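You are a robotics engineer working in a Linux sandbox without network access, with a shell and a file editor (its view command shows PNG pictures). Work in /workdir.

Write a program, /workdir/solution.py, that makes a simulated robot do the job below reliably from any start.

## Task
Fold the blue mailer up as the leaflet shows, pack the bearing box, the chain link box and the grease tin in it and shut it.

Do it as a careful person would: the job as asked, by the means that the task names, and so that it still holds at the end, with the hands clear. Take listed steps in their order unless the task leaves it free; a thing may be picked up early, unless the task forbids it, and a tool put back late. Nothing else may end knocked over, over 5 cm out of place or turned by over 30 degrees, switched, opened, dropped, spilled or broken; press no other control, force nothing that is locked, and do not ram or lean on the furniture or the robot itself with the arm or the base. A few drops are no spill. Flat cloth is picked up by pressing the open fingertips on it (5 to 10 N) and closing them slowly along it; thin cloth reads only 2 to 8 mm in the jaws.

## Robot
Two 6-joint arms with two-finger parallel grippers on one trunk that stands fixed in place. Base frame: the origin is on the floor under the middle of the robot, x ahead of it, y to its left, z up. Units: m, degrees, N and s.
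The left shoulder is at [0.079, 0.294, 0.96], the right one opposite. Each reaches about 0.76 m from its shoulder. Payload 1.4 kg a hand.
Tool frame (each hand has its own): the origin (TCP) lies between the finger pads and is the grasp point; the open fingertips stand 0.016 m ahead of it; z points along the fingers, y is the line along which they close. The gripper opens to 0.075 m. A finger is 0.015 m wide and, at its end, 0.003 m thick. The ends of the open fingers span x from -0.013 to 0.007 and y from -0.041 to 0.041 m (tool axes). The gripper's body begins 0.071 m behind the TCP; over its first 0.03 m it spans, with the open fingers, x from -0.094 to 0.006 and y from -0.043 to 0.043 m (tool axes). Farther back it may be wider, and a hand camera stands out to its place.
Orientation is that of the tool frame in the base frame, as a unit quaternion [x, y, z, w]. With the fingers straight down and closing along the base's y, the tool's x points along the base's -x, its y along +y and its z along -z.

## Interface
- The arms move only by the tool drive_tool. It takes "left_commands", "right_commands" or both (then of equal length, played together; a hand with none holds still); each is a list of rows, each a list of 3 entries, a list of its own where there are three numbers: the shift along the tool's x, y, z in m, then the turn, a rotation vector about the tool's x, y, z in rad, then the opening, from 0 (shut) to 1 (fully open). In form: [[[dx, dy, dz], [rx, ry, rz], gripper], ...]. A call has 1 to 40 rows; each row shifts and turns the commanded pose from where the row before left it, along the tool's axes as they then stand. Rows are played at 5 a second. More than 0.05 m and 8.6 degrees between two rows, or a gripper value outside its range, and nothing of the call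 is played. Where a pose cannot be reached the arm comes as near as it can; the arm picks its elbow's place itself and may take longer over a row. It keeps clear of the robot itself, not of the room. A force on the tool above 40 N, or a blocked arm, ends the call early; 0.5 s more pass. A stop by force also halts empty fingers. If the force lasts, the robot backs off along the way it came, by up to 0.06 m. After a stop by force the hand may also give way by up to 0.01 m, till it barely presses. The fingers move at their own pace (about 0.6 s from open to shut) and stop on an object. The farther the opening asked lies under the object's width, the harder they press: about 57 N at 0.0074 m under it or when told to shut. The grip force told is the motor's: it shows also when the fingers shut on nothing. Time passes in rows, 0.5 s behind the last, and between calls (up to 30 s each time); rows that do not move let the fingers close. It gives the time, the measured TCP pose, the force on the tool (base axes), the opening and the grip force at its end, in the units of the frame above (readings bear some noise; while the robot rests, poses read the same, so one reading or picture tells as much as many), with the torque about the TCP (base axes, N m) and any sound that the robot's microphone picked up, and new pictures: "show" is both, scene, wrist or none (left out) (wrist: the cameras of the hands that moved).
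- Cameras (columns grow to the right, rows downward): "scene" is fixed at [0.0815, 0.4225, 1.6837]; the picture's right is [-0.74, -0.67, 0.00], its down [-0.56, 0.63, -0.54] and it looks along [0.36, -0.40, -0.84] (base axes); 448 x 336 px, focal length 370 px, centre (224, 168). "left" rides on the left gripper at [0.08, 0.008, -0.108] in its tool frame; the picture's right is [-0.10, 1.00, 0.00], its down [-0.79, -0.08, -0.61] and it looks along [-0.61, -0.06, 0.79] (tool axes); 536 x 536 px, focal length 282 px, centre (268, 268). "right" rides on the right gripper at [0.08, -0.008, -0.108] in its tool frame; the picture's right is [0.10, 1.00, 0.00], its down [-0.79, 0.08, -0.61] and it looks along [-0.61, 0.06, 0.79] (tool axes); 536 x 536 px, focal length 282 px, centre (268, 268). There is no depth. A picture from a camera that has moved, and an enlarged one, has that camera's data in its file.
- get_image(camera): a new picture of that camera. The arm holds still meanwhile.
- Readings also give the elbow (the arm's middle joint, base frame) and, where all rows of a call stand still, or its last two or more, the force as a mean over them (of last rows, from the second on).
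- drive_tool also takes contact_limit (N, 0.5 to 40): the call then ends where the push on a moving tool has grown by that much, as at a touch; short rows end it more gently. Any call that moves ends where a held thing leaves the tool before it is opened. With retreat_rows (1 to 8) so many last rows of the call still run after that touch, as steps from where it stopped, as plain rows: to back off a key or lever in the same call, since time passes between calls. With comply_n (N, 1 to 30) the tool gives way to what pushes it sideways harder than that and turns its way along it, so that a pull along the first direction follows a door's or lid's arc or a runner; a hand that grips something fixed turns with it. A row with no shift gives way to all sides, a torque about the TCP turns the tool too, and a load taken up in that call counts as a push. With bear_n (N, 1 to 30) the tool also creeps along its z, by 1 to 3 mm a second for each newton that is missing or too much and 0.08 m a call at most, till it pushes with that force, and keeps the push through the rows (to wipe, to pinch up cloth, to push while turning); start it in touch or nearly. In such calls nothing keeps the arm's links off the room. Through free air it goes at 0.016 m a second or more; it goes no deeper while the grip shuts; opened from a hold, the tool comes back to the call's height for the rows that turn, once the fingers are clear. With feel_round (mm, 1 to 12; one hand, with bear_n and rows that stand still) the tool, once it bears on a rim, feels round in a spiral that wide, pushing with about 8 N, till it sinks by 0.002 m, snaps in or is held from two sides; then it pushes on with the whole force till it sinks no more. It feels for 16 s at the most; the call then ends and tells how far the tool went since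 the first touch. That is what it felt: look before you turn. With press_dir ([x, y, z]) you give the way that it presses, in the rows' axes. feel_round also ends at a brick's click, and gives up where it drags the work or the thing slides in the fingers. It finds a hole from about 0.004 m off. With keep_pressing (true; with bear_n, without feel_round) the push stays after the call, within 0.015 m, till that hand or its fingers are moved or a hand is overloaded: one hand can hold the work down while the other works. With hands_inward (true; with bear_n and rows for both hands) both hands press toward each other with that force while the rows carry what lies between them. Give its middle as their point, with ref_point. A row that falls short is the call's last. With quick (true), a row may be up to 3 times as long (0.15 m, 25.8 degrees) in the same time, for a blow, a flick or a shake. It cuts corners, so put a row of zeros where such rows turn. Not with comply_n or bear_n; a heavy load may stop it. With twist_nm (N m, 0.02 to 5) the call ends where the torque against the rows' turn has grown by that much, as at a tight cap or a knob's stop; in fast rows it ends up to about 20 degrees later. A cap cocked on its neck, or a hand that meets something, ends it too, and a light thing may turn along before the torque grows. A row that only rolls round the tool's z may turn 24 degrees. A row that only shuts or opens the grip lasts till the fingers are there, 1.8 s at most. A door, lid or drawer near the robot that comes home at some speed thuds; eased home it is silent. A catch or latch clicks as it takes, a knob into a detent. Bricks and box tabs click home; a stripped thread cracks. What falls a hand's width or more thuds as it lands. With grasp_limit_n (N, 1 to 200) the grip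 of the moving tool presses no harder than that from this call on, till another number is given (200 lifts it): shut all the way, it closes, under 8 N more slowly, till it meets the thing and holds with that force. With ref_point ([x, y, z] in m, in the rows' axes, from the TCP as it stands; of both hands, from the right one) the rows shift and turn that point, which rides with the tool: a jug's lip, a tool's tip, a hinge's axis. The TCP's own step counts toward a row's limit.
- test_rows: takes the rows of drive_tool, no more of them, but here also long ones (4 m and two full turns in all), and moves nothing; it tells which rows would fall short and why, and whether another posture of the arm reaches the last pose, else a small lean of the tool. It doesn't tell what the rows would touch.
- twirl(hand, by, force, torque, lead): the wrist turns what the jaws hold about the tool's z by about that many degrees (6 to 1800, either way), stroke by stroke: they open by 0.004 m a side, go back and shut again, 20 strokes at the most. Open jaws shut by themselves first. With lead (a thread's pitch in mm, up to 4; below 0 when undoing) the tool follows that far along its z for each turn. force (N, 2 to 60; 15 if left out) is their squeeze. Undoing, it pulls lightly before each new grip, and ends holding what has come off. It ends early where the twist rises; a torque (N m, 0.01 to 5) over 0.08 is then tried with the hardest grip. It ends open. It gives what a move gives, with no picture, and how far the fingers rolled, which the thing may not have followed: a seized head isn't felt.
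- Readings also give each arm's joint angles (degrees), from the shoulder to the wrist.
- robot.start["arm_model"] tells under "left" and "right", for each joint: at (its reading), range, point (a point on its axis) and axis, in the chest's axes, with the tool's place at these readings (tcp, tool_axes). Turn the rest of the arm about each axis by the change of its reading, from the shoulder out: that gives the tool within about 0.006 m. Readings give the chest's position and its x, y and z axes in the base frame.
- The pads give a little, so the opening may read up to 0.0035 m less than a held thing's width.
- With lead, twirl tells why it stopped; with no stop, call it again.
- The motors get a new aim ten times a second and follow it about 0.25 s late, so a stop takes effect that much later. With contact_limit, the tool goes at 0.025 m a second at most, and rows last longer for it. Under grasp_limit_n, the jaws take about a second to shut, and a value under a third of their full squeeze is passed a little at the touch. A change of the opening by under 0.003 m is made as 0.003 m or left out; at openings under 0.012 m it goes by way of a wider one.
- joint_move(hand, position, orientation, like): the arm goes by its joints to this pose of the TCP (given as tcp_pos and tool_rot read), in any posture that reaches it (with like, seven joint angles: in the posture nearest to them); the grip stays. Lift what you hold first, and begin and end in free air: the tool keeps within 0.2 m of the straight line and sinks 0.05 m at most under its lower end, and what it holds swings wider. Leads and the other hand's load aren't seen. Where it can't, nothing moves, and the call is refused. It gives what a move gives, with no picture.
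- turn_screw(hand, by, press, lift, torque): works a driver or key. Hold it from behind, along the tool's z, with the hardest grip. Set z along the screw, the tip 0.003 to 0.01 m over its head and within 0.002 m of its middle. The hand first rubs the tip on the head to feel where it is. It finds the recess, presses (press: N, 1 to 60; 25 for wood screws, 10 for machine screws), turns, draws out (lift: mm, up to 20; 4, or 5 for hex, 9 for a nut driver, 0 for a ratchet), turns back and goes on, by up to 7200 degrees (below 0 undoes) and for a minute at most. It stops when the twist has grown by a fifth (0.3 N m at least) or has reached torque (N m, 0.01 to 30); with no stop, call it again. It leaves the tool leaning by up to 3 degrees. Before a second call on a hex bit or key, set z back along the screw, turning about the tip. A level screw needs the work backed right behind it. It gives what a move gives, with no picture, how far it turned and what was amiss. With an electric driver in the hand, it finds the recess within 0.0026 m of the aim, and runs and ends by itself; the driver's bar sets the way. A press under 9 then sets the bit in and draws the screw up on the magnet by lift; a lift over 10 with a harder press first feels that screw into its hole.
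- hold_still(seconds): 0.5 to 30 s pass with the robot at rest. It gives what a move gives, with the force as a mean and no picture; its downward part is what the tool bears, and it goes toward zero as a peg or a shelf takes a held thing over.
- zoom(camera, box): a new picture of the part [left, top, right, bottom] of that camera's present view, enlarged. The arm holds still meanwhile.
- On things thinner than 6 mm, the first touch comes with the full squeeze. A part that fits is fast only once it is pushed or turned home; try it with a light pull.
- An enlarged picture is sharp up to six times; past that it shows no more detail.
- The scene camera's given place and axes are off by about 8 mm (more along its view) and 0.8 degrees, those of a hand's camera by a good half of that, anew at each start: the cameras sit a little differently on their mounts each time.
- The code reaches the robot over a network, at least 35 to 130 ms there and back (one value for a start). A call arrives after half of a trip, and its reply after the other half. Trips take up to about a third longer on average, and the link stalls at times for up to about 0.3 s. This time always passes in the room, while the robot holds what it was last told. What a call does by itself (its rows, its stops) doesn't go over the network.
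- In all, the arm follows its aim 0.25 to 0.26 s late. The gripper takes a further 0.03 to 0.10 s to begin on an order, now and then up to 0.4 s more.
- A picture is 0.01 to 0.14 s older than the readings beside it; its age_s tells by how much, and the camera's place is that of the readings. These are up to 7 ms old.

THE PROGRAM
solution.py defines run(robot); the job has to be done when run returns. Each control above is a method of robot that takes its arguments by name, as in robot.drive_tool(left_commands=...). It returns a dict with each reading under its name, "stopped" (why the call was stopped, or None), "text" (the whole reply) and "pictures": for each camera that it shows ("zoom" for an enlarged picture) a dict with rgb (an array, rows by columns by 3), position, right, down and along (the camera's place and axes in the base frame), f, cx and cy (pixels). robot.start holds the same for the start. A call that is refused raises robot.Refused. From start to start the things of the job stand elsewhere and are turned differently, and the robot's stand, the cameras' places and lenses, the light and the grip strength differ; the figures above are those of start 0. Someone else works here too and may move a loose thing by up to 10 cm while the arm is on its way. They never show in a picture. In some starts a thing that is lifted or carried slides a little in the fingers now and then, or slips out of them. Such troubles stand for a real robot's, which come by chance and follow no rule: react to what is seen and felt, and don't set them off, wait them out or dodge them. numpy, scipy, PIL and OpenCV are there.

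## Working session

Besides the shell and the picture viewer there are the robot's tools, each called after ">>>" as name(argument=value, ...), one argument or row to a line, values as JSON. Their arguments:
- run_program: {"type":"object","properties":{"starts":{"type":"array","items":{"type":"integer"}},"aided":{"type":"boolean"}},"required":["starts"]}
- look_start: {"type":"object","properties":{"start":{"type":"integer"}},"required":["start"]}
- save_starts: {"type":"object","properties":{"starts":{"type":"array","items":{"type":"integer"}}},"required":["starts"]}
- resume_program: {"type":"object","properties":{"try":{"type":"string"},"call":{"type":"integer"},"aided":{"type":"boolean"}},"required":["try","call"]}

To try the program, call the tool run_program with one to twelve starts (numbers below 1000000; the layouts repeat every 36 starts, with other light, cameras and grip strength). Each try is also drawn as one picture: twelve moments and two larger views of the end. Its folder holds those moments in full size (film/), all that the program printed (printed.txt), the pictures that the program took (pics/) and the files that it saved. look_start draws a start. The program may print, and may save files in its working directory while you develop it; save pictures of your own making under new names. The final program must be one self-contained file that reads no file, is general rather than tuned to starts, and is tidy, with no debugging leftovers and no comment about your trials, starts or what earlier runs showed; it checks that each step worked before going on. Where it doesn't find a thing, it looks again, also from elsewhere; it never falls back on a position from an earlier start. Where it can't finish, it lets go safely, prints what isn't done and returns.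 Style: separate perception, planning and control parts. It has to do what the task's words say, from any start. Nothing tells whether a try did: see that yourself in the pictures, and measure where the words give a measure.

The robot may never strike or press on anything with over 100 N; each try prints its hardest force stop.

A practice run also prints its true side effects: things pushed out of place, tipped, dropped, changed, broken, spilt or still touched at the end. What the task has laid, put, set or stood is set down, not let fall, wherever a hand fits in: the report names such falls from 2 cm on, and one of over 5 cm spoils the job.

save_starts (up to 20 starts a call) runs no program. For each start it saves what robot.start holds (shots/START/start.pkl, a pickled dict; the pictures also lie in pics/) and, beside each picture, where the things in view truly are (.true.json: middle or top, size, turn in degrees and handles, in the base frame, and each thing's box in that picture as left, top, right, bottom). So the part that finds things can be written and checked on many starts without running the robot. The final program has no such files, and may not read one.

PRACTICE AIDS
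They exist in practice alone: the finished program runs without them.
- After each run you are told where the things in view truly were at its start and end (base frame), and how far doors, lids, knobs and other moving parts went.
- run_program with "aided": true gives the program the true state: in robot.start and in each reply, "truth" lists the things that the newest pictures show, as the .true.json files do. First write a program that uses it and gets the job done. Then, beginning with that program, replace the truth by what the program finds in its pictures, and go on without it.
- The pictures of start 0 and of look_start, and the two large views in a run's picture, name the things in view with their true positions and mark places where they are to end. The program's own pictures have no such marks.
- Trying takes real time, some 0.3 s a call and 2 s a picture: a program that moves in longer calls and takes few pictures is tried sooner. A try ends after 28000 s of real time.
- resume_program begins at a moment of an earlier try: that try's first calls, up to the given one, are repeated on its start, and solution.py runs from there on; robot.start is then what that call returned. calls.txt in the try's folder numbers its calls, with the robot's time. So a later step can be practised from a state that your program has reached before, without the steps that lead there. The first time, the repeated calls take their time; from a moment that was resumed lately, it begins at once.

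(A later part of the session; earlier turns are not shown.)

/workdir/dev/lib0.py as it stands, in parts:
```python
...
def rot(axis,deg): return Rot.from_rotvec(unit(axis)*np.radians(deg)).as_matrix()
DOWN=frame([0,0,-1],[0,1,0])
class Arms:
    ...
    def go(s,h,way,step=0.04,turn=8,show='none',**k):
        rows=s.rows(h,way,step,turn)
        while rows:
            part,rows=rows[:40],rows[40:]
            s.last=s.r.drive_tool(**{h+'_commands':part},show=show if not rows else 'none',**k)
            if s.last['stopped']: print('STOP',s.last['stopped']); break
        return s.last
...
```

>>> run_program(
  starts=[0],
  aided=true,
)

```text
start 0: the program ran to its end; ended at 16 s after 21 calls; force stops 0; side effects: spares mailer is still touched; picture: runs/004_start0/film.png
truly, at the start (base frame, m): blue mailer middle [0.488, 0.246, 0.741], turned -85.0 degrees; bearing box middle [0.511, -0.099, 0.752], turned -27.0 degrees; blue mailer inside top [0.492, 0.246, 0.743], turned -85.0 degrees; chain link box middle [0.473, -0.162, 0.752], turned -34.0 degrees; grease tin middle [0.436, -0.224, 0.753], turned -31.0 degrees; blue mailer front wall middle [0.401, 0.238, 0.741], turned to 0.0 degrees (shut 90.0, open 0.0); blue mailer right front ear middle [0.412, 0.124, 0.741], turned to -0.0 degrees (shut 90.0, open 0.0); blue mailer left front ear middle [0.392, 0.353, 0.741], turned to -0.0 degrees (shut 90.0, open 0.0); blue mailer right outer wall middle [0.499, 0.121, 0.741], turned to -0.0 degrees (shut 90.0, open 0.0); blue mailer right wall top middle [0.502, 0.087, 0.741], turned to 0.0 degrees (shut 90.0, open 0.0); blue mailer left outer wall middle [0.477, 0.37, 0.741], turned to -0.0 degrees (shut 90.0, open 0.0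); blue mailer right inner wall middle [0.505, 0.053, 0.741], turned to 0.0 degrees (shut 90.0, open 0.0); blue mailer back wall middle [0.576, 0.254, 0.741], turned to -0.0 degrees (shut 90.0, open 0.0); blue mailer left wall top middle [0.474, 0.405, 0.741], turned to 0.0 degrees (shut 90.0, open 0.0); blue mailer right back ear middle [0.584, 0.139, 0.741], turned to 0.0 degrees (shut 90.0, open 0.0); blue mailer left inner wall middle [0.471, 0.439, 0.741], turned to 0.0 degrees (shut 90.0, open 0.0)
truly, at the end (base frame, m): blue mailer middle [0.488, 0.246, 0.742], turned -85.0 degrees; bearing box middle [0.511, -0.099, 0.752], turned -27.0 degrees; blue mailer inside top [0.492, 0.246, 0.743], turned -85.0 degrees; chain link box middle [0.473, -0.162, 0.752], turned -34.0 degrees; grease tin middle [0.436, -0.224, 0.753], turned -31.0 degrees; blue mailer front wall middle [0.401, 0.238, 0.742], turned to 0.0 degrees (shut 90.0, open 0.0); blue mailer right front ear middle [0.412, 0.124, 0.742], turned to 0.0 degrees (shut 90.0, open 0.0); blue mailer right outer wall middle [0.499, 0.121, 0.742], turned to 0.0 degrees (shut 90.0, open 0.0); blue mailer back wall middle [0.576, 0.254, 0.742], turned to -0.0 degrees (shut 90.0, open 0.0); blue mailer left front ear middle [0.392, 0.353, 0.742], turned to 0.0 degrees (shut 90.0, open 0.0); blue mailer right wall top middle [0.502, 0.087, 0.742], turned to -0.0 degrees (shut 90.0, open 0.0); blue mailer left outer wall middle [0.477, 0.37, 0.742], turned to 0.0 degrees (shut 90.0, open 0.0); blue mailer right back ear middle [0.584, 0.139, 0.742], turned to 0.0 degrees (shut 90.0, open 0.0); blue mailer right inner wall middle [0.505, 0.053, 0.742], turned to -0.0 degrees (shut 90.0, open 0.0); blue mailer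 left back ear middle [0.565, 0.368, 0.742], turned to 0.0 degrees (shut 90.0, open 0.0); blue mailer left wall top middle [0.474, 0.405, 0.742], turned to -0.0 degrees (shut 90.0, open 0.0)
truly, parts that move: blue mailer front wall turns from 90 (shut) to 0 (open) degrees: 0 at the start, 0 to 0 on the way, 0 at the end; blue mailer right front ear turns from 90 (shut) to 0 (open) degrees: -0 at the start, -0 to -0 on the way, 0 at the end; blue mailer left front ear turns from 90 (shut) to 0 (open) degrees: -0 at the start, -0 to -0 on the way, 0 at the end; blue mailer right outer wall turns from 90 (shut) to 0 (open) degrees: -0 at the start, -0 to -0 on the way, 0 at the end; blue mailer right wall top turns from 90 (shut) to 0 (open) degrees: 0 at the start, 0 to 0 on the way, -0 at the end; blue mailer left outer wall turns from 90 (shut) to 0 (open) degrees: -0 at the start, -0 to -0 on the way, 0 at the end; blue mailer right inner wall turns from 90 (shut) to 0 (open) degrees: 0 at the start, 0 to 0 on the way, -0 at the end; blue mailer back wall turns from 90 (shut) to 0 (open) degrees: -0 at the start, -0 to -0 on the way, -0 at the end
 [0.473, -0.162, 0.752], 'size': [0.06, 0.036, 0.017], 'yaw': -34.0, 'tilt': 0, 'foot_top_z': [0.744, 0.761]}, {'name': 'grease tin', 'centre': [0.436, -0.224, 0.753], 'size': [0.046, 0.046, 0.018], 'yaw': -31.0, 'tilt': 0, 'foot_top_z': [0.744, 0.762]}, {'name': 'blue mailer front wall', 'centre': [0.401, 0.238, 0.742], 'moves': 'turns', 'axis': [-0.09, 1.0, 0.0], 'pivot': [0.432, 0.241, 0.741], 'now': 0.0, 'shut_open': [90.0, 0.0]}, {'name': 'blue mailer right front ear', 'centre': [0.412, 0.124, 0.742], 'handles': [[0.417, 0.105, 0.742]], 'moves': 'turns', 'axis': [-1.0, -0.09, 0.0], 'pivot': [0.408, 0.149, 0.742], 'now':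 0.0, 'shut_open': [90.0, 0.0]}, {'name': 'blue mailer right outer wall', 'centre': [0.499, 0.121, 0.742], 'moves': 'turns', 'axis': [-1.0, -0.09, 0.0], 'pivot': [0.496, 0.153, 0.742], 'now': 0.0, 'shut_open': [90.0, 0.0]}, {'name': 'blue mailer back wall', 'centre': [0.576, 0.254, 0.742], 'moves': 'turns', 'axis': [0.09, -1.0, 0.0], 'pivot': [0.544, 0.251, 0.742], 'now': -0.0, 'shut_open': [90.0, 0.0]}, {'name': 'blue mailer left front ear', 'centre': [0.392, 0.353, 0.742], 'handles': [[0.394, 0.373, 0.742]], 'moves': 'turns', 'axis': [1.0, 0.09, 0.0], 'pivot': [0.392, 0.328, 0.742], 'now': 0.0, 'shut_open': [90.0, 0.0]}, {'name': 'blue mailer right wall top', 'centre': [0.502, 0.087, 0.742], 'moves': 'turns', 'axis': [-1.0, -0.09, 0.0], 'pivot': [0.502, 0.09, 0.742], 'now': -0.0, 'shut_open': [90.0, 0.0]}, {'name': 'blue mailer left outer wall', 'centre': [0.477, 0.37, 0.742], 'moves': 'turns', 'axis': [1.0, 0.09, 0.0], 'pivot': [0.48, 0.339, 0.742], 'now': 0.0, 'shut_open': [90.0, 0.0]}, {'name': 'blue mailer right back ear', 'centre': [0.584, 0.139, 0.742], 'handles': [[0.582, 0.119, 0.742]], 'moves': 'turns', 'axis': [-1.0, -0.09, 0.0], 'pivot': [0.584, 0.164, 0.742], 'now': 0.0, 'shut_open': [90.0, 0.0]}, {'name': 'blue mailer right inner wall', 'centre': [0.505, 0.053, 0.742], 'handles': [[0.507, 0.029, 0.742]], 'moves': 'turns', 'axis': [-1.0, -0.09, 0.0], 'pivot': [0.502, 0.083, 0.742], 'now': -0.0, 'shut_open': [90.0, 0.0]}, {'name': 'blue mailer left back ear', 'centre': [0.565, 0.368, 0.742], 'handles': [[0.559, 0.387, 0.742]], 'moves': 'turns', 'axis': [1.0, 0.09, 0.0], 'pivot': [0.569, 0.343, 0.742], 'now': 0.0, 'shut_open': [90.0, 0.0]}, {'name': 'blue mailer left wall top', 'centre': [0.474, 0.405, 0.742], 'moves': 'turns', 'axis': [1.0, 0.09, 0.0], 'pivot':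 [0.475, 0.402, 0.742], 'now': -0.0, 'shut_open': [90.0, 0.0]}]
```

```bash
cd /workdir; d=$(ls -d runs/* | tail -1); cut -c1-260 $d/printed.txt; cat $d/calls.txt | cut -c1-200; ls $d/pics
```

```text
zero left cmd [0.3433 0.1973 0.9653] err [0.1 0.1 0. ] rot [0. 0. 0.] F [0.4, -0.5, 0.3] q [17.7, 15.4, 0.0, 90.4, 74.0, 90.6, 17.3] t 0.8
zero left cmd [0.3433 0.1973 0.9653] err [0.1 0.1 0. ] rot [0. 0. 0.] F [-0.5, -0.1, -0.2] q [17.7, 15.4, 0.0, 90.4, 74.0, 90.6, 17.3] t 1.6
time_s: 1.6
left_tcp_pos: [0.3434, 0.1974, 0.9653]
left_tool_rot: [0.004, 1.0, 0.004, 0.004]
left_force: [-0.5, -0.1, -0.2]
left_mean force: [0.03, -0.24, 0.32]
left_wrist_torque: [0.01, 0.0, -0.02]
left_finger_gap: 0.075
left_finger_force: 0.1
left_joint angles: [17.7, 15.4, 0.0, 90.4, 74.0, 90.6, 17.3]
left_elbow: [0.146, 0.273, 1.215]
right_tcp_pos: [0.2767, -0.4447, 1.0169]
right_tool_rot: [0.005, 1.0, -0.008, 0.003]
right_force: [-0.1, 0.1, -0.1]
right_mean force: [0.3, -0.1, 0.1]
right_wrist_torque: [-0.01, 0.04, -0.02]
right_finger_gap: 0.075
right_finger_force: 0.2
right_joint angles: [-28.8, 5.5, 0.0, 90.3, 83.4, 90.6, -28.2]
right_elbow: [0.1001, -0.3221, 1.2231]
left joints allow a turn about the tool's z of: [140.0, -100.0]
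chest position: [0.0001, -0.0003, 0.9599]
chest axes: [[1.0, 0.0, 0.0], [0.0, 1.0, 0.0], [0.0, 0.0, 1.0]]
 left cmd [0.42 0.25 1.12] err [ -44.5  -38.8 -101.1] rot [-0.1 -3.1  0.3] F [-2.3, 1.0, -1.0] q [14.1, 20.1, 0.0, 71.4, 85.4, 90.6, 14.4] t 2.6
 left cmd [0.45 0.25 1.05] err [-80.1 -34.9 -41.1] rot [  0.8 -19.   -0.4] F [-3.5, 0.6, -2.3] q [13.7, 22.4, 0.0, 71.3, 87.4, 90.5, 13.5] t 3.5
 left cmd [0.45 0.25 0.9 ] err [-44.8 -35.4 -32.2] rot [  0.1 -14.3  -0.2] F [1.7, -0.4, -0.6] q [13.9, 19.3, 0.0, 107.2, 39.7, 93.4, 13.2] t 5.9
 left cmd [0.45 0.25 0.8 ] err [-10.2 -35.  -21.1] rot [  0.  -16.6  -0.1] F [-2.4, 0.5, 0.4] q [12.8, 33.8, 0.0, 108.6, 21.4, 93.6, 12.2] t 7.1
 left cmd [0.45 0.25 0.8 ] err [ -3.6 -36.  -21. ] rot [ -0.3 -17.9   0. ] F [-2.6, 0.3, 0.1] q [12.7, 33.9, 0.0, 108.6, 19.9, 93.6, 12.1] t 8.4
 left cmd [0.45 0.25 0.81] err [ -3.5 -36.  -30.6] rot [ -0.3 -17.9   0. ] F [-0.6, -0.9, -0.2] q [12.7, 33.8, 0.0, 108.6, 19.9, 93.6, 12.1] t 9.2
 left cmd [0.45 0.26 0.81] err [ -1.6 -36.2 -30.6] rot [  0.  -17.9   0.3] F [1.1, 0.2, -1.2] q [11.4, 33.8, 0.0, 108.6, 19.9, 93.6, 11.1] t 10.0
 left cmd [0.46 0.26 0.81] err [ -5.5 -36.2 -25.7] rot [  0.  -18.5   0. ] F [-2.5, 0.4, 0.3] q [11.2, 33.9, 0.0, 107.3, 20.6, 93.6, 10.7] t 10.8
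 left cmd [0.45 0.25 0.81] err [  1.3 -29.9 -26.8] rot [  0.  -18.2  -0.3] F [1.9, -0.1, -0.7] q [11.9, 33.8, 0.0, 107.5, 20.8, 93.6, 10.9] t 11.6
STOP stopped in row 12 (left hand): the force on the tool changed by as much as was asked; the commanded pose now lies on the row's line, as far along as the tool got
 left cmd [0.45 0.25 0.74] err [  2.6 -32.1  22.4] rot [ -0.1 -18.1  -0.5] F [-1.2, 0.6, 0.0] q [12.1, 37.1, 0.0, 107.9, 17.3, 93.6, 11.1] t 14.6
time_s: 14.6
left_tcp_pos: [0.4526, 0.2179, 0.7624]
left_tool_rot: [0.004, 0.988, -0.001, 0.157]
left_force: [-1.2, 0.6, 0.0]
left_wrist_torque: [0.04, 0.06, -0.04]
left_finger_gap: 0.0
left_finger_force: 36.5
left_joint angles: [12.1, 37.1, 0.0, 107.9, 17.3, 93.6, 11.1]
left_elbow: [0.2349, 0.262, 1.1711]
right_tcp_pos: [0.2767, -0.4447, 1.0169]
right_tool_rot: [0.005, 1.0, -0.008, 0.003]
right_force: [0.5, 0.3, -0.5]
right_wrist_torque: [0.01, 0.0, 0.0]
right_finger_gap: 0.075
right_finger_force: 0.0
right_joint angles: [-28.8, 5.5, 0.0, 90.3, 83.4, 90.6, -28.2]
right_elbow: [0.1001, -0.3221, 1.2231]
left joints allow a turn about the tool's z of: [130.0, -110.0]
chest position: [0.0001, -0.0003, 0.9599]
chest axes: [[1.0, 0.0, 0.0], [0.0, 1.0, 0.0], [0.0, 0.0, 1.0]]
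stopped in row 12 (left hand): the force on the tool changed by as much as was asked; the commanded pose now lies on the row's line, as far along as the tool got
 left cmd [0.45 0.25 0.74] err [  2.6 -32.5  22.5] rot [  0.  -18.1  -0.5] F [0.3, 0.4, 0.6] q [12.2, 37.0, 0.0, 107.9, 17.3, 93.8, 11.1] t 15.8
[{'name': 'blue mailer', 'centre': [0.488, 0.246, 0.742], 'size': [0.186, 0.113, 0.003], 'yaw': -85.0, 'tilt': 0, 'foot_top_z': [0.74, 0.743]}, {'name': 'bearing box', 'centre': [0.511, -0.099, 0.752], 'size': [0.046, 0.044, 0.017], 'yaw': -27.0, 'tilt': 0, 'f
1 0.8 s drive_tool
2 1.6 s drive_tool
3 2.6 s drive_tool
4 3.5 s drive_tool
5 3.6 s zoom
6 3.7 s zoom
7 3.8 s zoom
8 4.0 s zoom
9 4.1 s zoom
10 4.2 s zoom
11 4.3 s zoom
12 4.5 s zoom
13 5.9 s drive_tool
14 7.1 s drive_tool
15 8.4 s drive_tool
16 9.2 s drive_tool
17 10.0 s drive_tool
18 10.8 s drive_tool
19 11.6 s drive_tool
20 14.6 s drive_tool
21 15.8 s drive_tool
000_left.json
000_left.png
000_right.json
000_right.png
000_scene.json
000_scene.png
003_left.json
003_left.png
003_scene.json
003_scene.png
004_left.json
004_left.png
005_zoom.json
005_zoom.png
006_zoom.json
006_zoom.png
007_zoom.json
007_zoom.png
008_zoom.json
008_zoom.png
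009_zoom.json
009_zoom.png
010_zoom.json
010_zoom.png
011_zoom.json
011_zoom.png
012_zoom.json
012_zoom.png
013_left.json
013_left.png
014_left.json
014_left.png
014_scene.json
014_scene.png
020_left.json
020_left.png
020_scene.json
020_scene.png
```

```bash
cd /workdir; cat > dev/mont.py <<'E'
import sys,glob
from PIL import Image, ImageDraw
out=sys.argv[1]; cols=int(sys.argv[2]); sz=int(sys.argv[3]); fs=sys.argv[4:]
ims=[Image.open(f).convert('RGB') for f in fs]
ims=[im.resize((sz,int(sz*im.height/im.width)),Image.LANCZOS) for im in ims]
h=max(i.height for i in ims)
W=Image.new('RGB',(sz*cols,h*((len(ims)+cols-1)//cols)))
for i,im in enumerate(ims):
    ImageDraw.Draw(im).text((3,3),fs[i].split('/')[-1][:-4],fill=(255,255,0))
    W.paste(im,((i%cols)*sz,(i//cols)*h))
W.save(out)
E
p=runs/004_start0/pics; python3 dev/mont.py tmp/a.png 3 536 $p/005_zoom.png $p/006_zoom.png $p/014_left.png $p/010_zoom.png $p/012_zoom.png $p/020_left.png
```

```text
(no output)
```

View /workdir/tmp/a.png

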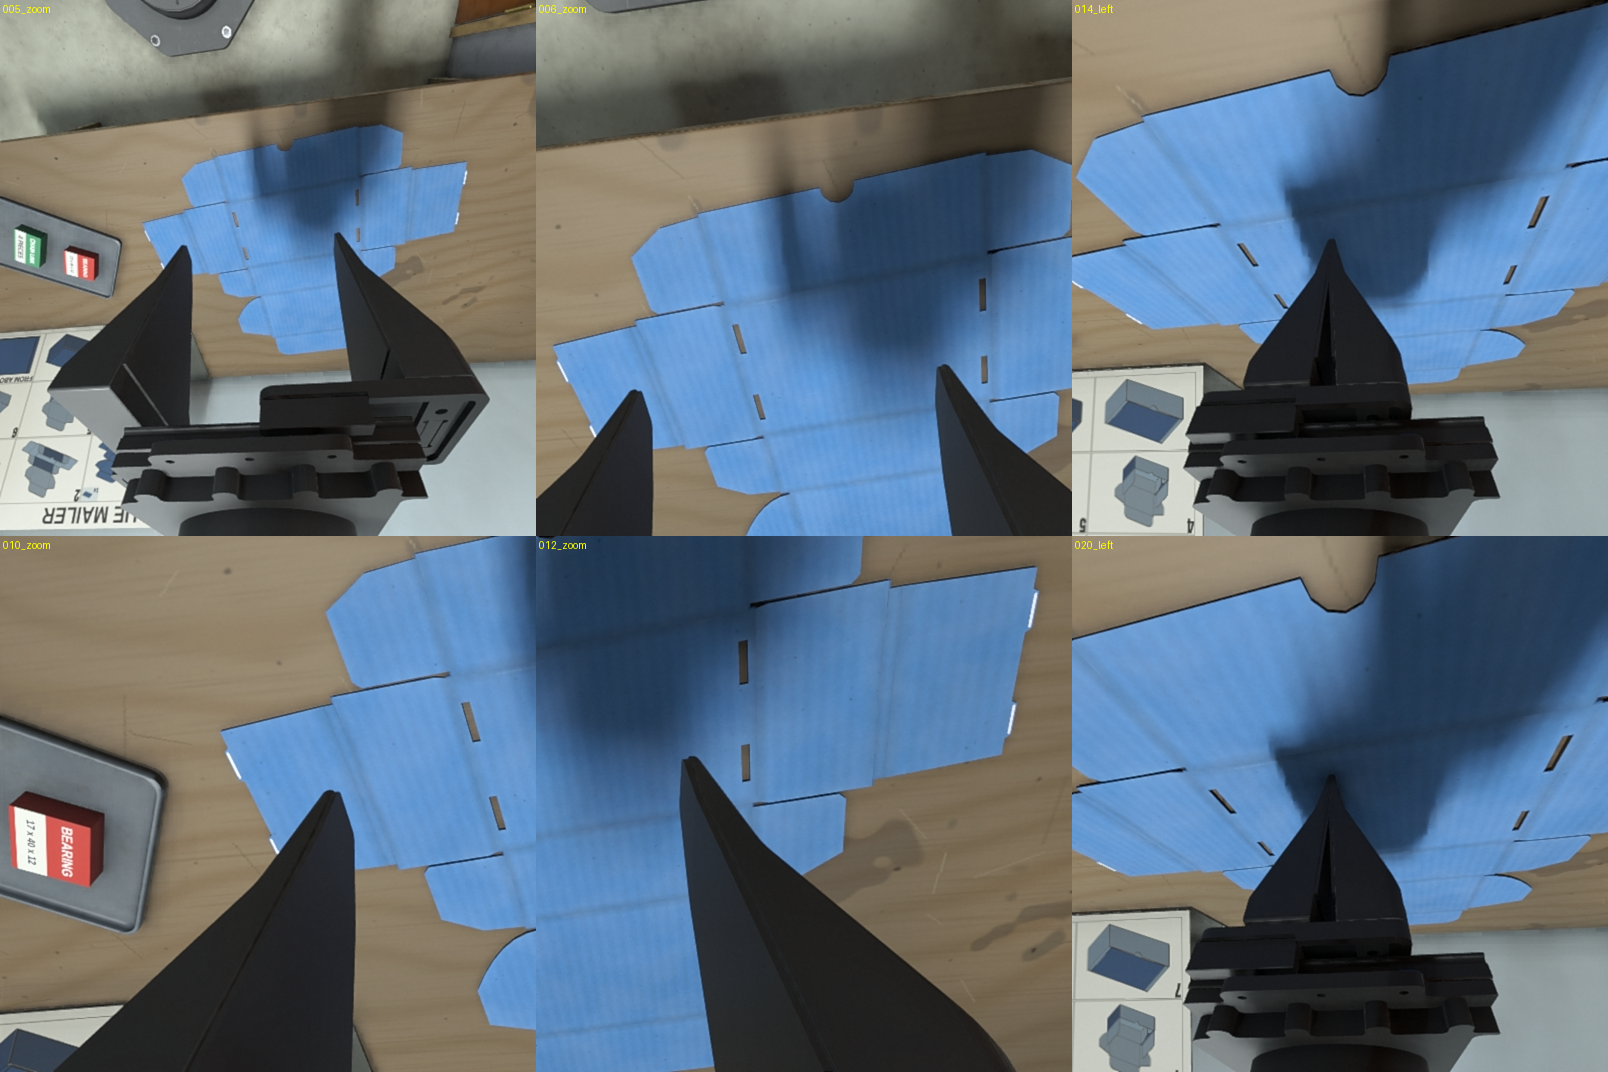

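```bash
cd /workdir; cat > tmp/geo.py <<'E'
import json,numpy as np,collections
acc=collections.defaultdict(list)
for s in range(36):
    T={}
    for c in ['scene','left','right']:
        for t in json.load(open(f'shots/{s}/pics/000_{c}.true.json'))['things']:
            T[t['name']]=t
    l=np.array(T['blue mailer left wall top']['pivot'][:2]) if 'blue mailer left wall top' in T else None
    c=np.array(T['blue mailer']['centre'][:2]); a=np.radians(T['blue mailer']['yaw']+90)
    if 'blue mailer right wall top' in T and l is not None:
        d=l-np.array(T['blue mailer right wall top']['pivot'][:2]); a=np.arctan2(d[1],d[0])-np.pi/2
    R=np.array([[np.cos(a),-np.sin(a)],[np.sin(a),np.cos(a)]])
    for n,t in T.items():
        if not n.startswith('blue'): continue
        for k in ['centre','pivot','top']:
            if k in t: acc[n,k].append(R.T@(np.array(t[k][:2])-c))
        if 'handles' in t: acc[n,'h'].append(R.T@(np.array(t['handles'][0][:2])-c))
for k in sorted(acc): print(k,len(acc[k]),np.round(np.mean(acc[k],0)*1000,1),np.round(np.std(acc[k],0)*1000,1))
E
python3 tmp/geo.py
cat > dev/kin.py <<'E'
import numpy as np
from scipy.spatial.transform import Rotation as Rot
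class Kin:
    def __init__(s,start,h):
        m=start['arm_model'][h]; k=[0,1,3,4,5,6]
        s.at=np.radians(np.array(m['at'])[k]); s.rng=np.radians(np.array(m['range'])[k])
        s.pt=np.array(m['point'])[k]+np.array(start['chest position']); s.ax=np.array(m['axis'])[k]; s.ax/=np.linalg.norm(s.ax,axis=1)[:,None]
        s.p0=np.array(m['tcp'])+np.array(start['chest position']); s.R0=Rot.from_matrix(np.array(m['tool_axes']).T).as_matrix()
    def fk(s,q,jac=False):
        R=np.eye(3); t=np.zeros(3); P=[];A=[]
        for i in range(6):
            P.append(R@s.pt[i]+t); A.append(R@s.ax[i])
            x,y,z=s.ax[i]; K=np.array([[0,-z,y],[z,0,-x],[-y,x,0]]); a=q[i]-s.at[i]
            Ri=np.eye(3)+np.sin(a)*K+(1-np.cos(a))*K@K
            t=t+R@(s.pt[i]-Ri@s.pt[i]); R=R@Ri
        p=R@s.p0+t
        if not jac: return p,R@s.R0,np.array(P)
        A=np.array(A); return p,R@s.R0,np.vstack([np.cross(A,p-np.array(P)).T,A.T])
    def ik(s,p,R,q=None,margin=2,it=60):
        q=s.at.copy() if q is None else q.copy(); m=np.radians(margin)
        lo=s.rng[:,0]+m; hi=s.rng[:,1]-m; lo[2]=max(lo[2],np.radians(20))
        for _ in range(it):
            pp,RR,J=s.fk(q,True); e=np.r_[p-pp,0.2*Rot.from_matrix(R@RR.T).as_rotvec()]; J[3:]*=0.2
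            if e@e<1e-9: break
            d=J.T@np.linalg.solve(J@J.T+1e-4*np.eye(6),e); n=np.abs(d).max()
            q=np.clip(q+d*min(1,0.4/n),lo,hi)
        return q,np.sqrt(e@e)
E
cat > tmp/reach.py <<'E'
import sys,pickle; sys.path.insert(0,'dev')
from kin import *; from lib0 import *
st=pickle.load(open('shots/0/start.pkl','rb'))
K=Kin(st,'left')
print(K.fk(np.radians([12.1,37.1,107.9,17.3,93.6,11.1]))[:2])
for tilt in [-30,-15,0,15,30,45,60,80]:
    o=f'tilt out {tilt}: '
    for z in [0.75,0.8,0.85,0.9,0.95,1.0,1.05,1.1]:
        ok=[r for r in np.arange(0.1,0.8,0.01) if K.ik(np.array([0.06+r,0.3,z]),rot([0,1,0],-tilt)@DOWN,it=30)[1]<1e-3]
        o+=f' z{z}:{ok[0]:.2f}-{ok[-1]:.2f}' if ok else f' z{z}: none'
    print(o)
E
python3 tmp/reach.py
```

```text
('blue mailer', 'centre') 36 [0. 0.] [0. 0.]
('blue mailer back wall', 'centre') 36 [88.2  0.1] [0.4 0.6]
('blue mailer back wall', 'pivot') 36 [56.5  0.1] [0.4 0.4]
('blue mailer front wall', 'centre') 36 [-87.7  -0.1] [0.4 0.5]
('blue mailer front wall', 'pivot') 36 [-56.4  -0. ] [0.4 0.4]
('blue mailer inside', 'top') 36 [4.1 0. ] [0.3 0.4]
('blue mailer left back ear', 'centre') 11 [ 86.7 114.8] [0.3 0.3]
('blue mailer left back ear', 'h') 11 [ 83.  134.2] [0.5 0.4]
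('blue mailer left back ear', 'pivot') 11 [88.9 89.8] [0.5 0.4]
('blue mailer left front ear', 'centre') 35 [-86.6 115. ] [0.5 0.5]
('blue mailer left front ear', 'h') 35 [-82.8 134.4] [0.6 0.4]
('blue mailer left front ear', 'pivot') 35 [-88.7  89.9] [0.4 0.5]
('blue mailer left inner wall', 'centre') 12 [1.000e-01 1.941e+02] [0.4 0.3]
('blue mailer left inner wall', 'h') 12 [1.000e-01 2.173e+02] [0.4 0.3]
('blue mailer left inner wall', 'pivot') 12 [  0.2 163. ] [0.3 0.5]
('blue mailer left outer wall', 'centre') 34 [-1.00e-01  1.25e+02] [0.5 0.4]
('blue mailer left outer wall', 'pivot') 34 [ 0.  93.4] [0.5 0.4]
('blue mailer left wall top', 'centre') 25 [1.0e-01 1.6e+02] [0.6 0.4]
('blue mailer left wall top', 'pivot') 25 [ -0.  156.4] [0.3 0.4]
('blue mailer lid', 'centre') 2 [173.8  -0.4] [0.1 1.1]
('blue mailer lid', 'pivot') 2 [119.1  -0.7] [0.1 0.7]
('blue mailer right back ear', 'centre') 30 [  86.7 -114.8] [0.5 0.4]
('blue mailer right back ear', 'h') 30 [  82.8 -134.2] [0.6 0.4]
('blue mailer right back ear', 'pivot') 30 [ 88.8 -89.9] [0.5 0.4]
('blue mailer right front ear', 'centre') 36 [ -86.6 -114.9] [0.5 0.4]
('blue mailer right front ear', 'h') 36 [ -82.7 -134.4] [0.5 0.5]
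('blue mailer right front ear', 'pivot') 36 [-88.7 -89.8] [0.4 0.5]
('blue mailer right inner wall', 'centre') 32 [   0.2 -194.1] [0.7 0.4]
('blue mailer right inner wall', 'h') 32 [ 1.000e-01 -2.174e+02] [0.7 0.3]
('blue mailer right inner wall', 'pivot') 32 [ 1.000e-01 -1.631e+02] [0.6 0.4]
('blue mailer right lid wing', 'centre') 8 [ 174.9 -105.1] [0.9 0.8]
('blue mailer right lid wing', 'h') 8 [ 186.1 -127.5] [0.9 0.9]
('blue mailer right lid wing', 'pivot') 8 [172.9 -81.6] [0.5 1. ]
('blue mailer right outer wall', 'centre') 36 [   0. -125.] [0.5 0.4]
('blue mailer right outer wall', 'pivot') 36 [  0.  -93.2] [0.5 0.3]
('blue mailer right wall top', 'centre') 36 [ 1.000e-01 -1.598e+02] [0.5 0.4]
('blue mailer right wall top', 'pivot') 36 [ 1.000e-01 -1.562e+02] [0.5 0.4]
(array([0.4525, 0.2176, 0.762 ]), array([[-0.9507,  0.0076,  0.3099],
       [ 0.0073,  1.    , -0.0022],
       [-0.3099,  0.0002, -0.9508]]))
tilt out -30:  z0.75:0.10-0.35 z0.8:0.10-0.33 z0.85:0.10-0.30 z0.9:0.10-0.25 z0.95:0.10-0.12 z1.0: none z1.05: none z1.1: none
tilt out -15:  z0.75:0.10-0.42 z0.8:0.10-0.41 z0.85:0.10-0.39 z0.9:0.10-0.35 z0.95:0.10-0.29 z1.0: none z1.05: none z1.1: none
tilt out 0:  z0.75:0.10-0.49 z0.8:0.10-0.48 z0.85:0.10-0.47 z0.9:0.10-0.45 z0.95:0.10-0.41 z1.0:0.11-0.34 z1.05: none z1.1: none
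tilt out 15:  z0.75:0.13-0.55 z0.8:0.10-0.54 z0.85:0.10-0.53 z0.9:0.10-0.52 z0.95:0.10-0.49 z1.0:0.10-0.46 z1.05:0.14-0.40 z1.1: none
tilt out 30:  z0.75:0.20-0.61 z0.8:0.17-0.61 z0.85:0.10-0.60 z0.9:0.10-0.58 z0.95:0.10-0.56 z1.0:0.10-0.54 z1.05:0.10-0.50 z1.1:0.14-0.45
tilt out 45:  z0.75:0.26-0.67 z0.8:0.25-0.67 z0.85:0.18-0.66 z0.9:0.12-0.65 z0.95:0.10-0.63 z1.0:0.10-0.61 z1.05:0.10-0.58 z1.1:0.10-0.54
tilt out 60:  z0.75:0.34-0.71 z0.8:0.30-0.72 z0.85:0.29-0.71 z0.9:0.19-0.71 z0.95:0.16-0.69 z1.0:0.12-0.68 z1.05:0.10-0.65 z1.1:0.10-0.62
tilt out 80:  z0.75:0.52-0.74 z0.8:0.48-0.75 z0.85:0.43-0.76 z0.9:0.34-0.76 z0.95:0.31-0.75 z1.0:0.22-0.74 z1.05:0.19-0.73 z1.1:0.13-0.71
```

```bash
cd /workdir; cat > dev/e2.py <<'E'
def proj(c,p):
    d=np.asarray(p)-c['position']; z=d@c['along']; return np.array([c['cx']+c['f']*(d@c['right'])/z,c['cy']+c['f']*(d@c['down'])/z])
def run(robot):
    A=Arms(robot)
    T={t['name']:t for t in robot.start['truth']}
    c=np.array(T['blue mailer']['centre']); a=np.radians(T['blue mailer']['yaw']+90); M=rot([0,0,1],np.degrees(a))
    A.go('left',[([0.05,0.6,0.97],rot([0,0,1],80)@DOWN)])
    r=A.go('right',[([0.1,-0.6,0.97],rot([0,0,1],-70)@DOWN)],show='scene')
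    cam=r['pictures']['scene']
    out=[cam]
    u=proj(cam,c+M@[0.08,0,0])
    out.append(robot.zoom(camera='scene',box=[int(u[0]-112),int(u[1]-84),int(u[0]+112),int(u[1]+84)])['pictures']['zoom'])
    for X,Y in [(-.07,0),(-.06,.14),(-.06,-.14),(.03,.16),(.03,-.16),(.15,.09),(.15,-.09),(.24,.06),(.24,-.06),(0.05,0)]:
        u=proj(cam,c+M@[X,Y,0])
        out.append(robot.zoom(camera='scene',box=[int(u[0]-40),int(u[1]-30),int(u[0]+40),int(u[1]+30)])['pictures']['zoom'])
    pickle.dump((T,out),open('z.pkl','wb'))
E
cat dev/lib0.py dev/e2.py > solution.py
```

```text
(no output)
```

>>> run_program(
  starts=[2],
  aided=true,
)

```text
start 2: the program ran to its end; ended at 6 s after 13 calls; force stops 0; side effects: none; picture: runs/005_start2/film.png
truly, at the start (base frame, m): blue mailer middle [0.441, 0.263, 0.741], turned -69.0 degrees; bearing box middle [0.427, -0.133, 0.752], turned 98.0 degrees; blue mailer inside top [0.445, 0.264, 0.743], turned -69.0 degrees; chain link box middle [0.501, -0.128, 0.752], turned 91.0 degrees; grease tin middle [0.573, -0.123, 0.753], turned 94.0 degrees; blue mailer front wall middle [0.359, 0.232, 0.741], turned to 0.0 degrees (shut 90.0, open 0.0); blue mailer right front ear middle [0.401, 0.125, 0.741], turned to -0.0 degrees (shut 90.0, open 0.0); blue mailer left front ear middle [0.32, 0.34, 0.741], turned to -0.0 degrees (shut 90.0, open 0.0); blue mailer right outer wall middle [0.485, 0.146, 0.741], turned to -0.0 degrees (shut 90.0, open 0.0); blue mailer left outer wall middle [0.398, 0.38, 0.741], turned to -0.0 degrees (shut 90.0, open 0.0); blue mailer right wall top middle [0.498, 0.113, 0.741], turned to 0.0 degrees (shut 90.0, open 0.0); blue mailer left wall top middle [0.385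, 0.413, 0.741], turned to 0.0 degrees (shut 90.0, open 0.0); blue mailer back wall middle [0.524, 0.294, 0.741], turned to -0.0 degrees (shut 90.0, open 0.0); blue mailer right inner wall middle [0.51, 0.081, 0.741], turned to 0.0 degrees (shut 90.0, open 0.0); blue mailer left inner wall middle [0.373, 0.445, 0.741], turned to 0.0 degrees (shut 90.0, open 0.0); blue mailer right back ear middle [0.563, 0.186, 0.741], turned to 0.0 degrees (shut 90.0, open 0.0)
truly, at the end (base frame, m): blue mailer middle [0.441, 0.263, 0.741], turned -69.0 degrees; bearing box middle [0.427, -0.133, 0.752], turned 98.0 degrees; blue mailer inside top [0.445, 0.264, 0.743], turned -69.0 degrees; chain link box middle [0.501, -0.128, 0.752], turned 91.0 degrees; grease tin middle [0.573, -0.123, 0.753], turned 94.0 degrees; blue mailer left inner wall middle [0.373, 0.445, 0.741], turned to 0.0 degrees (shut 90.0, open 0.0); blue mailer left front ear middle [0.32, 0.34, 0.741], turned to -0.0 degrees (shut 90.0, open 0.0); blue mailer left wall top middle [0.385, 0.413, 0.741], turned to 0.0 degrees (shut 90.0, open 0.0)
truly, parts that move: blue mailer front wall turns from 90 (shut) to 0 (open) degrees: 0 at the start, 0 to 0 on the way, 0 at the end; blue mailer right front ear turns from 90 (shut) to 0 (open) degrees: -0 at the start, -0 to -0 on the way, -0 at the end; blue mailer left front ear turns from 90 (shut) to 0 (open) degrees: -0 at the start, -0 to -0 on the way, -0 at the end; blue mailer right outer wall turns from 90 (shut) to 0 (open) degrees: -0 at the start, -0 to -0 on the way, -0 at the end; blue mailer left outer wall turns from 90 (shut) to 0 (open) degrees: -0 at the start, -0 to -0 on the way, -0 at the end; blue mailer right wall top turns from 90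 (shut) to 0 (open) degrees: 0 at the start, 0 to 0 on the way, 0 at the end; blue mailer left wall top turns from 90 (shut) to 0 (open) degrees: 0 at the start, 0 to 0 on the way, 0 at the end; blue mailer back wall turns from 90 (shut) to 0 (open) degrees: -0 at the start, -0 to -0 on the way, -0 at the end
```

```bash
cd /workdir; d=$(ls -d runs/* | tail -1); ls $d; cat > tmp/rect.py <<'E'
import sys,pickle,cv2; sys.path.insert(0,'dev')
from lib0 import *
T,out=pickle.load(open(sys.argv[1]+'/z.pkl','rb'))
c=np.array(T['blue mailer']['centre']); M=rot([0,0,1],T['blue mailer']['yaw']+90)
S=3000
X,Y=np.meshgrid(np.arange(0.31,-0.15,-1/S),np.arange(0.25,-0.25,-1/S),indexing='ij')
P=np.stack([X,Y,0*X],-1)@M.T+c
img=np.zeros(X.shape+(3,),np.uint8)
for cam in out:
    d=P-cam['position']; z=d@cam['along']; u=(cam['cx']+cam['f']*(d@cam['right'])/z-0.5).astype('f4'); v=(cam['cy']+cam['f']*(d@cam['down'])/z-0.5).astype('f4')
    h,w=cam['rgb'].shape[:2]; m=(u>1)&(v>1)&(u<w-2)&(v<h-2)
    img[m]=cv2.remap(cam['rgb'],u,v,cv2.INTER_CUBIC)[m]
cv2.imwrite('tmp/rect.png',img[...,::-1])
E
python3 tmp/rect.py $d
```

```text
calls.txt
film
film.png
pics
printed.txt
solution.py
z.pkl
```

View /workdir/tmp/rect.png

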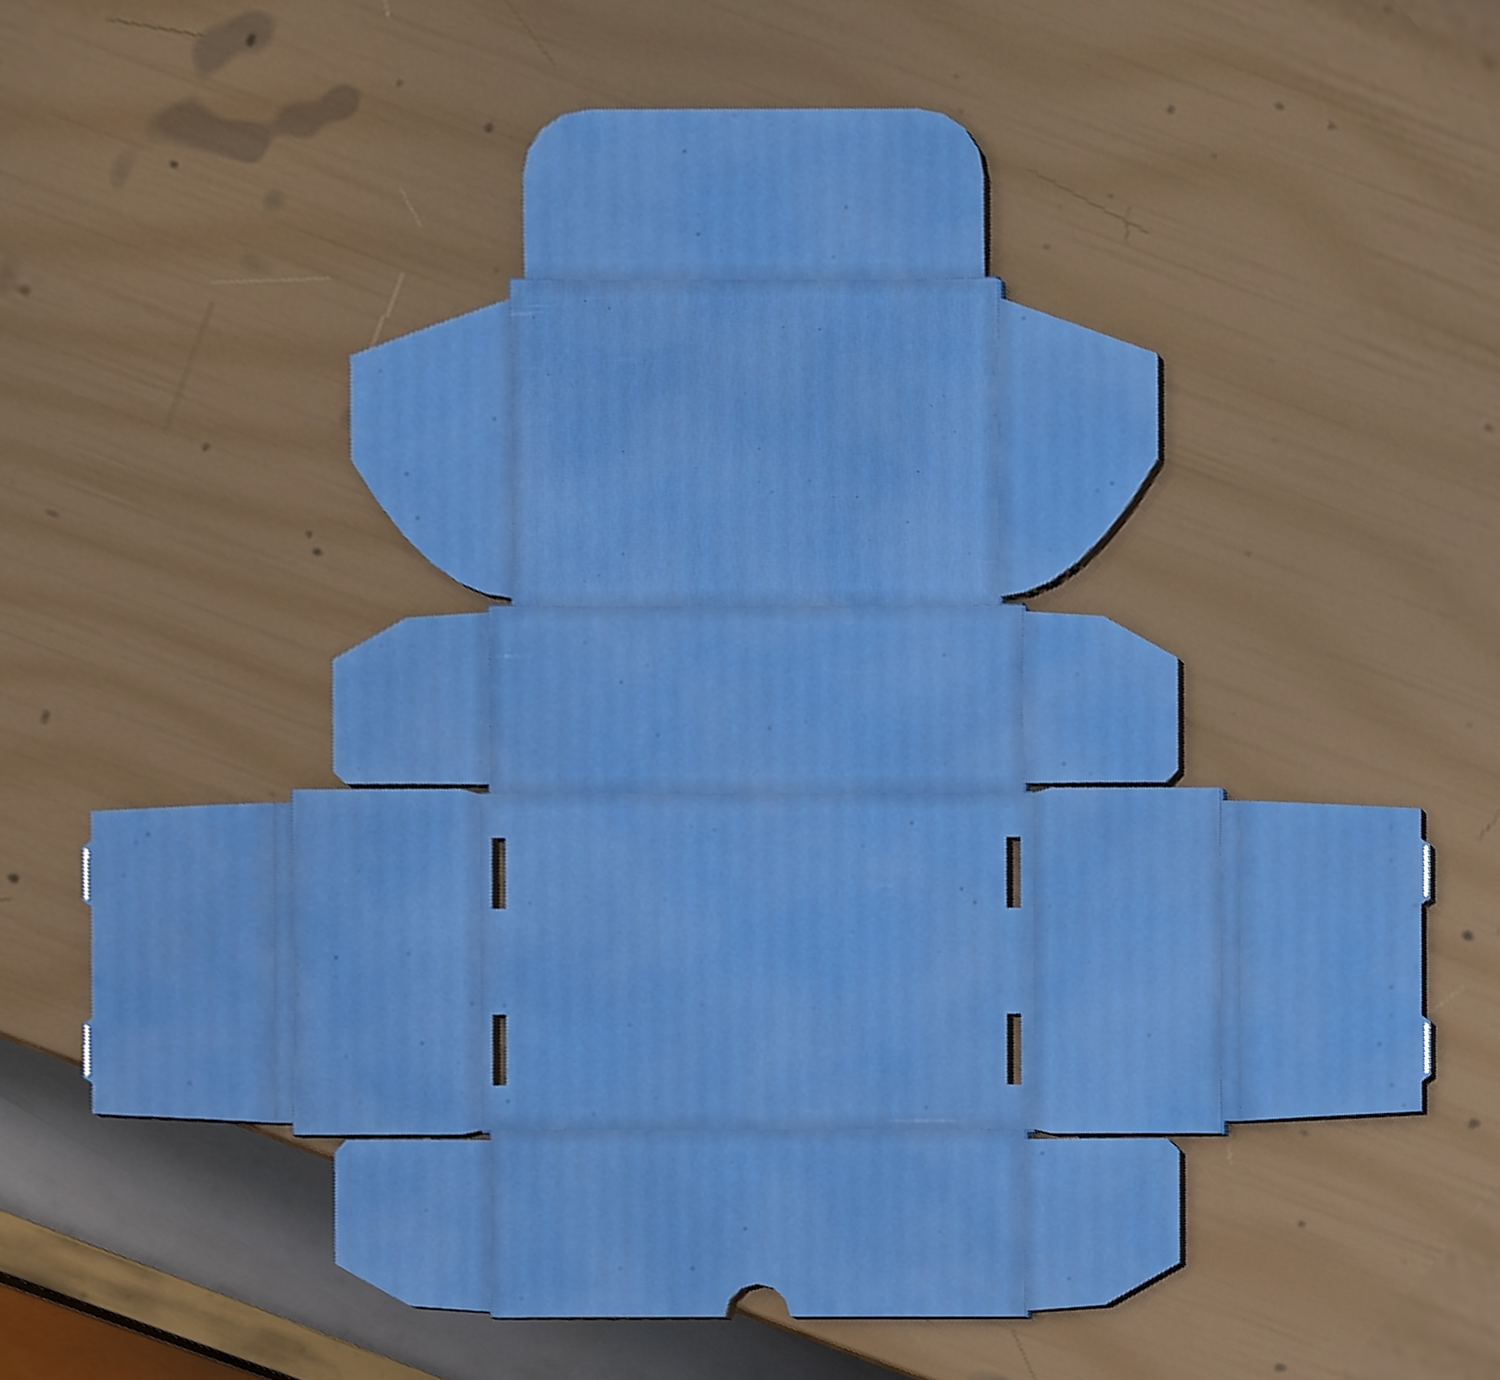

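```bash
cd /workdir; cat > dev/lib1.py <<'E'
import numpy as np, pickle, time, cv2
from scipy.spatial.transform import Rotation as Rot
np.set_printoptions(precision=4, suppress=True, linewidth=200)
def unit(v):
    v=np.asarray(v,float); return v/np.linalg.norm(v)
def frame(z,y):
    z=unit(z); y=np.asarray(y,float); y=unit(y-z*(y@z)); return np.column_stack([np.cross(y,z),y,z])
def rot(axis,deg): return Rot.from_rotvec(unit(axis)*np.radians(deg)).as_matrix()
EX,EY,EZ=np.eye(3)
DOWN=frame([0,0,-1],[0,1,0])
HANDS=('left','right')
_log=[]
def log(*a):
    s=' '.join(str(x) for x in a); open('log.txt','a').write(s+'\n')
class Kin:
    def __init__(s,start,h):
        m=start['arm_model'][h]; k=[0,1,3,4,5,6]
        s.at=np.radians(np.array(m['at'])[k]); s.rng=np.radians(np.array(m['range'])[k])
        s.pt=np.array(m['point'])[k]+np.array(start['chest position']); s.ax=np.array(m['axis'])[k]; s.ax/=np.linalg.norm(s.ax,axis=1)[:,None]
        s.p0=np.array(m['tcp'])+np.array(start['chest position']); s.R0=Rot.from_matrix(np.array(m['tool_axes']).T).as_matrix()
    def fk(s,q,jac=False):
        R=np.eye(3); t=np.zeros(3); P=[];A=[]
        for i in range(6):
            P.append(R@s.pt[i]+t); A.append(R@s.ax[i])
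            x,y,z=s.ax[i]; K=np.array([[0,-z,y],[z,0,-x],[-y,x,0]]); a=q[i]-s.at[i]
            Ri=np.eye(3)+np.sin(a)*K+(1-np.cos(a))*K@K
            t=t+R@(s.pt[i]-Ri@s.pt[i]); R=R@Ri
        p=R@s.p0+t
        if not jac: return p,R@s.R0,np.array(P)
        A=np.array(A); return p,R@s.R0,np.vstack([np.cross(A,p-np.array(P)).T,A.T])
    def ik(s,p,R,q=None,margin=2,it=60):
        q=s.at.copy() if q is None else q.copy(); m=np.radians(margin)
        lo=s.rng[:,0]+m; hi=s.rng[:,1]-m; lo[2]=max(lo[2],np.radians(20))
        for _ in range(it):
            pp,RR,J=s.fk(q,True); e=np.r_[p-pp,0.2*Rot.from_matrix(R@RR.T).as_rotvec()]; J[3:]*=0.2
            if e@e<1e-10: break
            d=J.T@np.linalg.solve(J@J.T+1e-4*np.eye(6),e); n=np.abs(d).max()
            q=np.clip(q+d*min(1,0.4/n),lo,hi)
        return q,np.sqrt(e@e)
class Arms:
    def __init__(s,robot):
        s.r=robot; s.last=robot.start
        s.K={h:Kin(robot.start,h) for h in HANDS}
        s.p={h:s.pos(h) for h in HANDS}; s.R={h:s.ori(h) for h in HANDS}
        s.g={h:min(1,s.last[h+'_finger_gap']/0.075) for h in HANDS}
    def pos(s,h): return np.array(s.last[h+'_tcp_pos'])
    def ori(s,h): return Rot.from_quat(s.last[h+'_tool_rot']).as_matrix()
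    def q(s,h): return np.radians(np.array(s.last[h+'_joint angles'])[[0,1,3,4,5,6]])
    def rows(s,h,way,step=0.04,turn=8):
        p,R,g=s.p[h],s.R[h],s.g[h]; out=[]
        for w in way:
            p1=p if w[0] is None else np.asarray(w[0],float); R1=R if w[1] is None else w[1]; g1=g if len(w)<3 or w[2] is None else w[2]
            rv=Rot.from_matrix(R.T@R1).as_rotvec()
            n=int(max(1,np.ceil(np.linalg.norm(p1-p)/step-1e-6),np.ceil(np.degrees(np.linalg.norm(rv))/turn-1e-6)))
            d=(p1-p)/n
            for i in range(n):
                out.append([(R.T@d).tolist(),(rv/n).tolist(),float(g1)]); R=R@Rot.from_rotvec(rv/n).as_matrix()
            p,R,g=p1,R1,g1
        s.p[h],s.R[h],s.g[h]=p,R,g
        return out
    def go(s,h,way,step=0.04,turn=8,show='none',**k):
        rows=s.rows(h,way,step,turn)
        while rows:
            part,rows=rows[:40],rows[40:]
            s.last=s.r.drive_tool(**{h+'_commands':part},show=show if not rows else 'none',**k)
            if s.last['stopped']: log('STOP',s.last['stopped']); break
        return s.last
    def joints(s,h,q1,g=None,show='none',dq=7):
        K=s.K[h]; q0=K.ik(s.p[h],s.R[h],s.q(h),margin=0)[0]; n=int(max(1,np.ceil(np.degrees(np.abs(q1-q0)).max()/dq)))
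        return s.go(h,[K.fk(q0+(q1-q0)*(i+1)/n)[:2]+(g,) for i in range(n)],show=show)
    def rep(s,h,tag=''):
        log(tag,h,'cmd',s.p[h],'err',np.round((s.pos(h)-s.p[h])*1000,1),'rot',np.round(np.degrees(Rot.from_matrix(s.ori(h)@s.R[h].T).as_rotvec()),1),'F',s.last[h+'_force'],'q',np.round(np.degrees(s.q(h)),1),'t',s.last['time_s'])
def proj(c,p):
    d=np.asarray(p)-c['position']; z=d@c['along']; return np.stack([c['cx']+c['f']*(d@c['right'])/z,c['cy']+c['f']*(d@c['down'])/z],-1)
def mailer_truth(rep):
    T={t['name']:t for t in rep['truth']}
    return np.array(T['blue mailer']['centre']),rot(EZ,T['blue mailer']['yaw']+90),T
E
cat > dev/e3.py <<'E'
def run(robot):
    A=Arms(robot); c,M,T=mailer_truth(robot.start); rng=np.random.default_rng(1); data=[]
    st={k:v for k,v in robot.start.items()}
    for h in HANDS:
        o='right' if h=='left' else 'left'; K=A.K[h]; sg=1 if h=='left' else -1
        q=A.K[o].at.copy(); q[0]=np.radians(-50); q[1]=0; A.joints(o,q)
        n=0
        while n<22:
            p=c+np.array([rng.uniform(-.1,.1),rng.uniform(-.1,.12),rng.uniform(.08,.2)])
            d=p-[0.06,0.3*sg,0]; az=np.degrees(np.arctan2(d[1],d[0]))
            R=rot(EZ,az)@rot(EY,-rng.uniform(-20,45))@rot(EX,rng.uniform(-30,30))@rot(EZ,rng.uniform(-90,90))@DOWN
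            q,e=K.ik(p,R,A.q(h),margin=6)
            if e>1e-4: continue
            cp=p+R@[0.08,0,-0.108]; al=R@[-0.61,0,0.79]
            if al[2]>-0.6 or cp[2]<0.85 or p[1]<-0.02: continue
            hit=cp+(R@unit([-0.35,0,0.9]))*(0.741-cp[2])/(R@unit([-0.35,0,0.9]))[2]
            if np.linalg.norm(hit-c)>0.12: continue
            r=A.joints(h,q,g=1,show='wrist'); n+=1
            A.rep(h); log('   dq',np.round(np.degrees(A.q(h)-q),2))
            data.append((h,q,{k:v for k,v in r.items() if k!='truth'}))
    pickle.dump((st,c,M,T,data),open('cal.pkl','wb'))
E
cat dev/lib1.py dev/e3.py > solution.py
```

```text
(no output)
```

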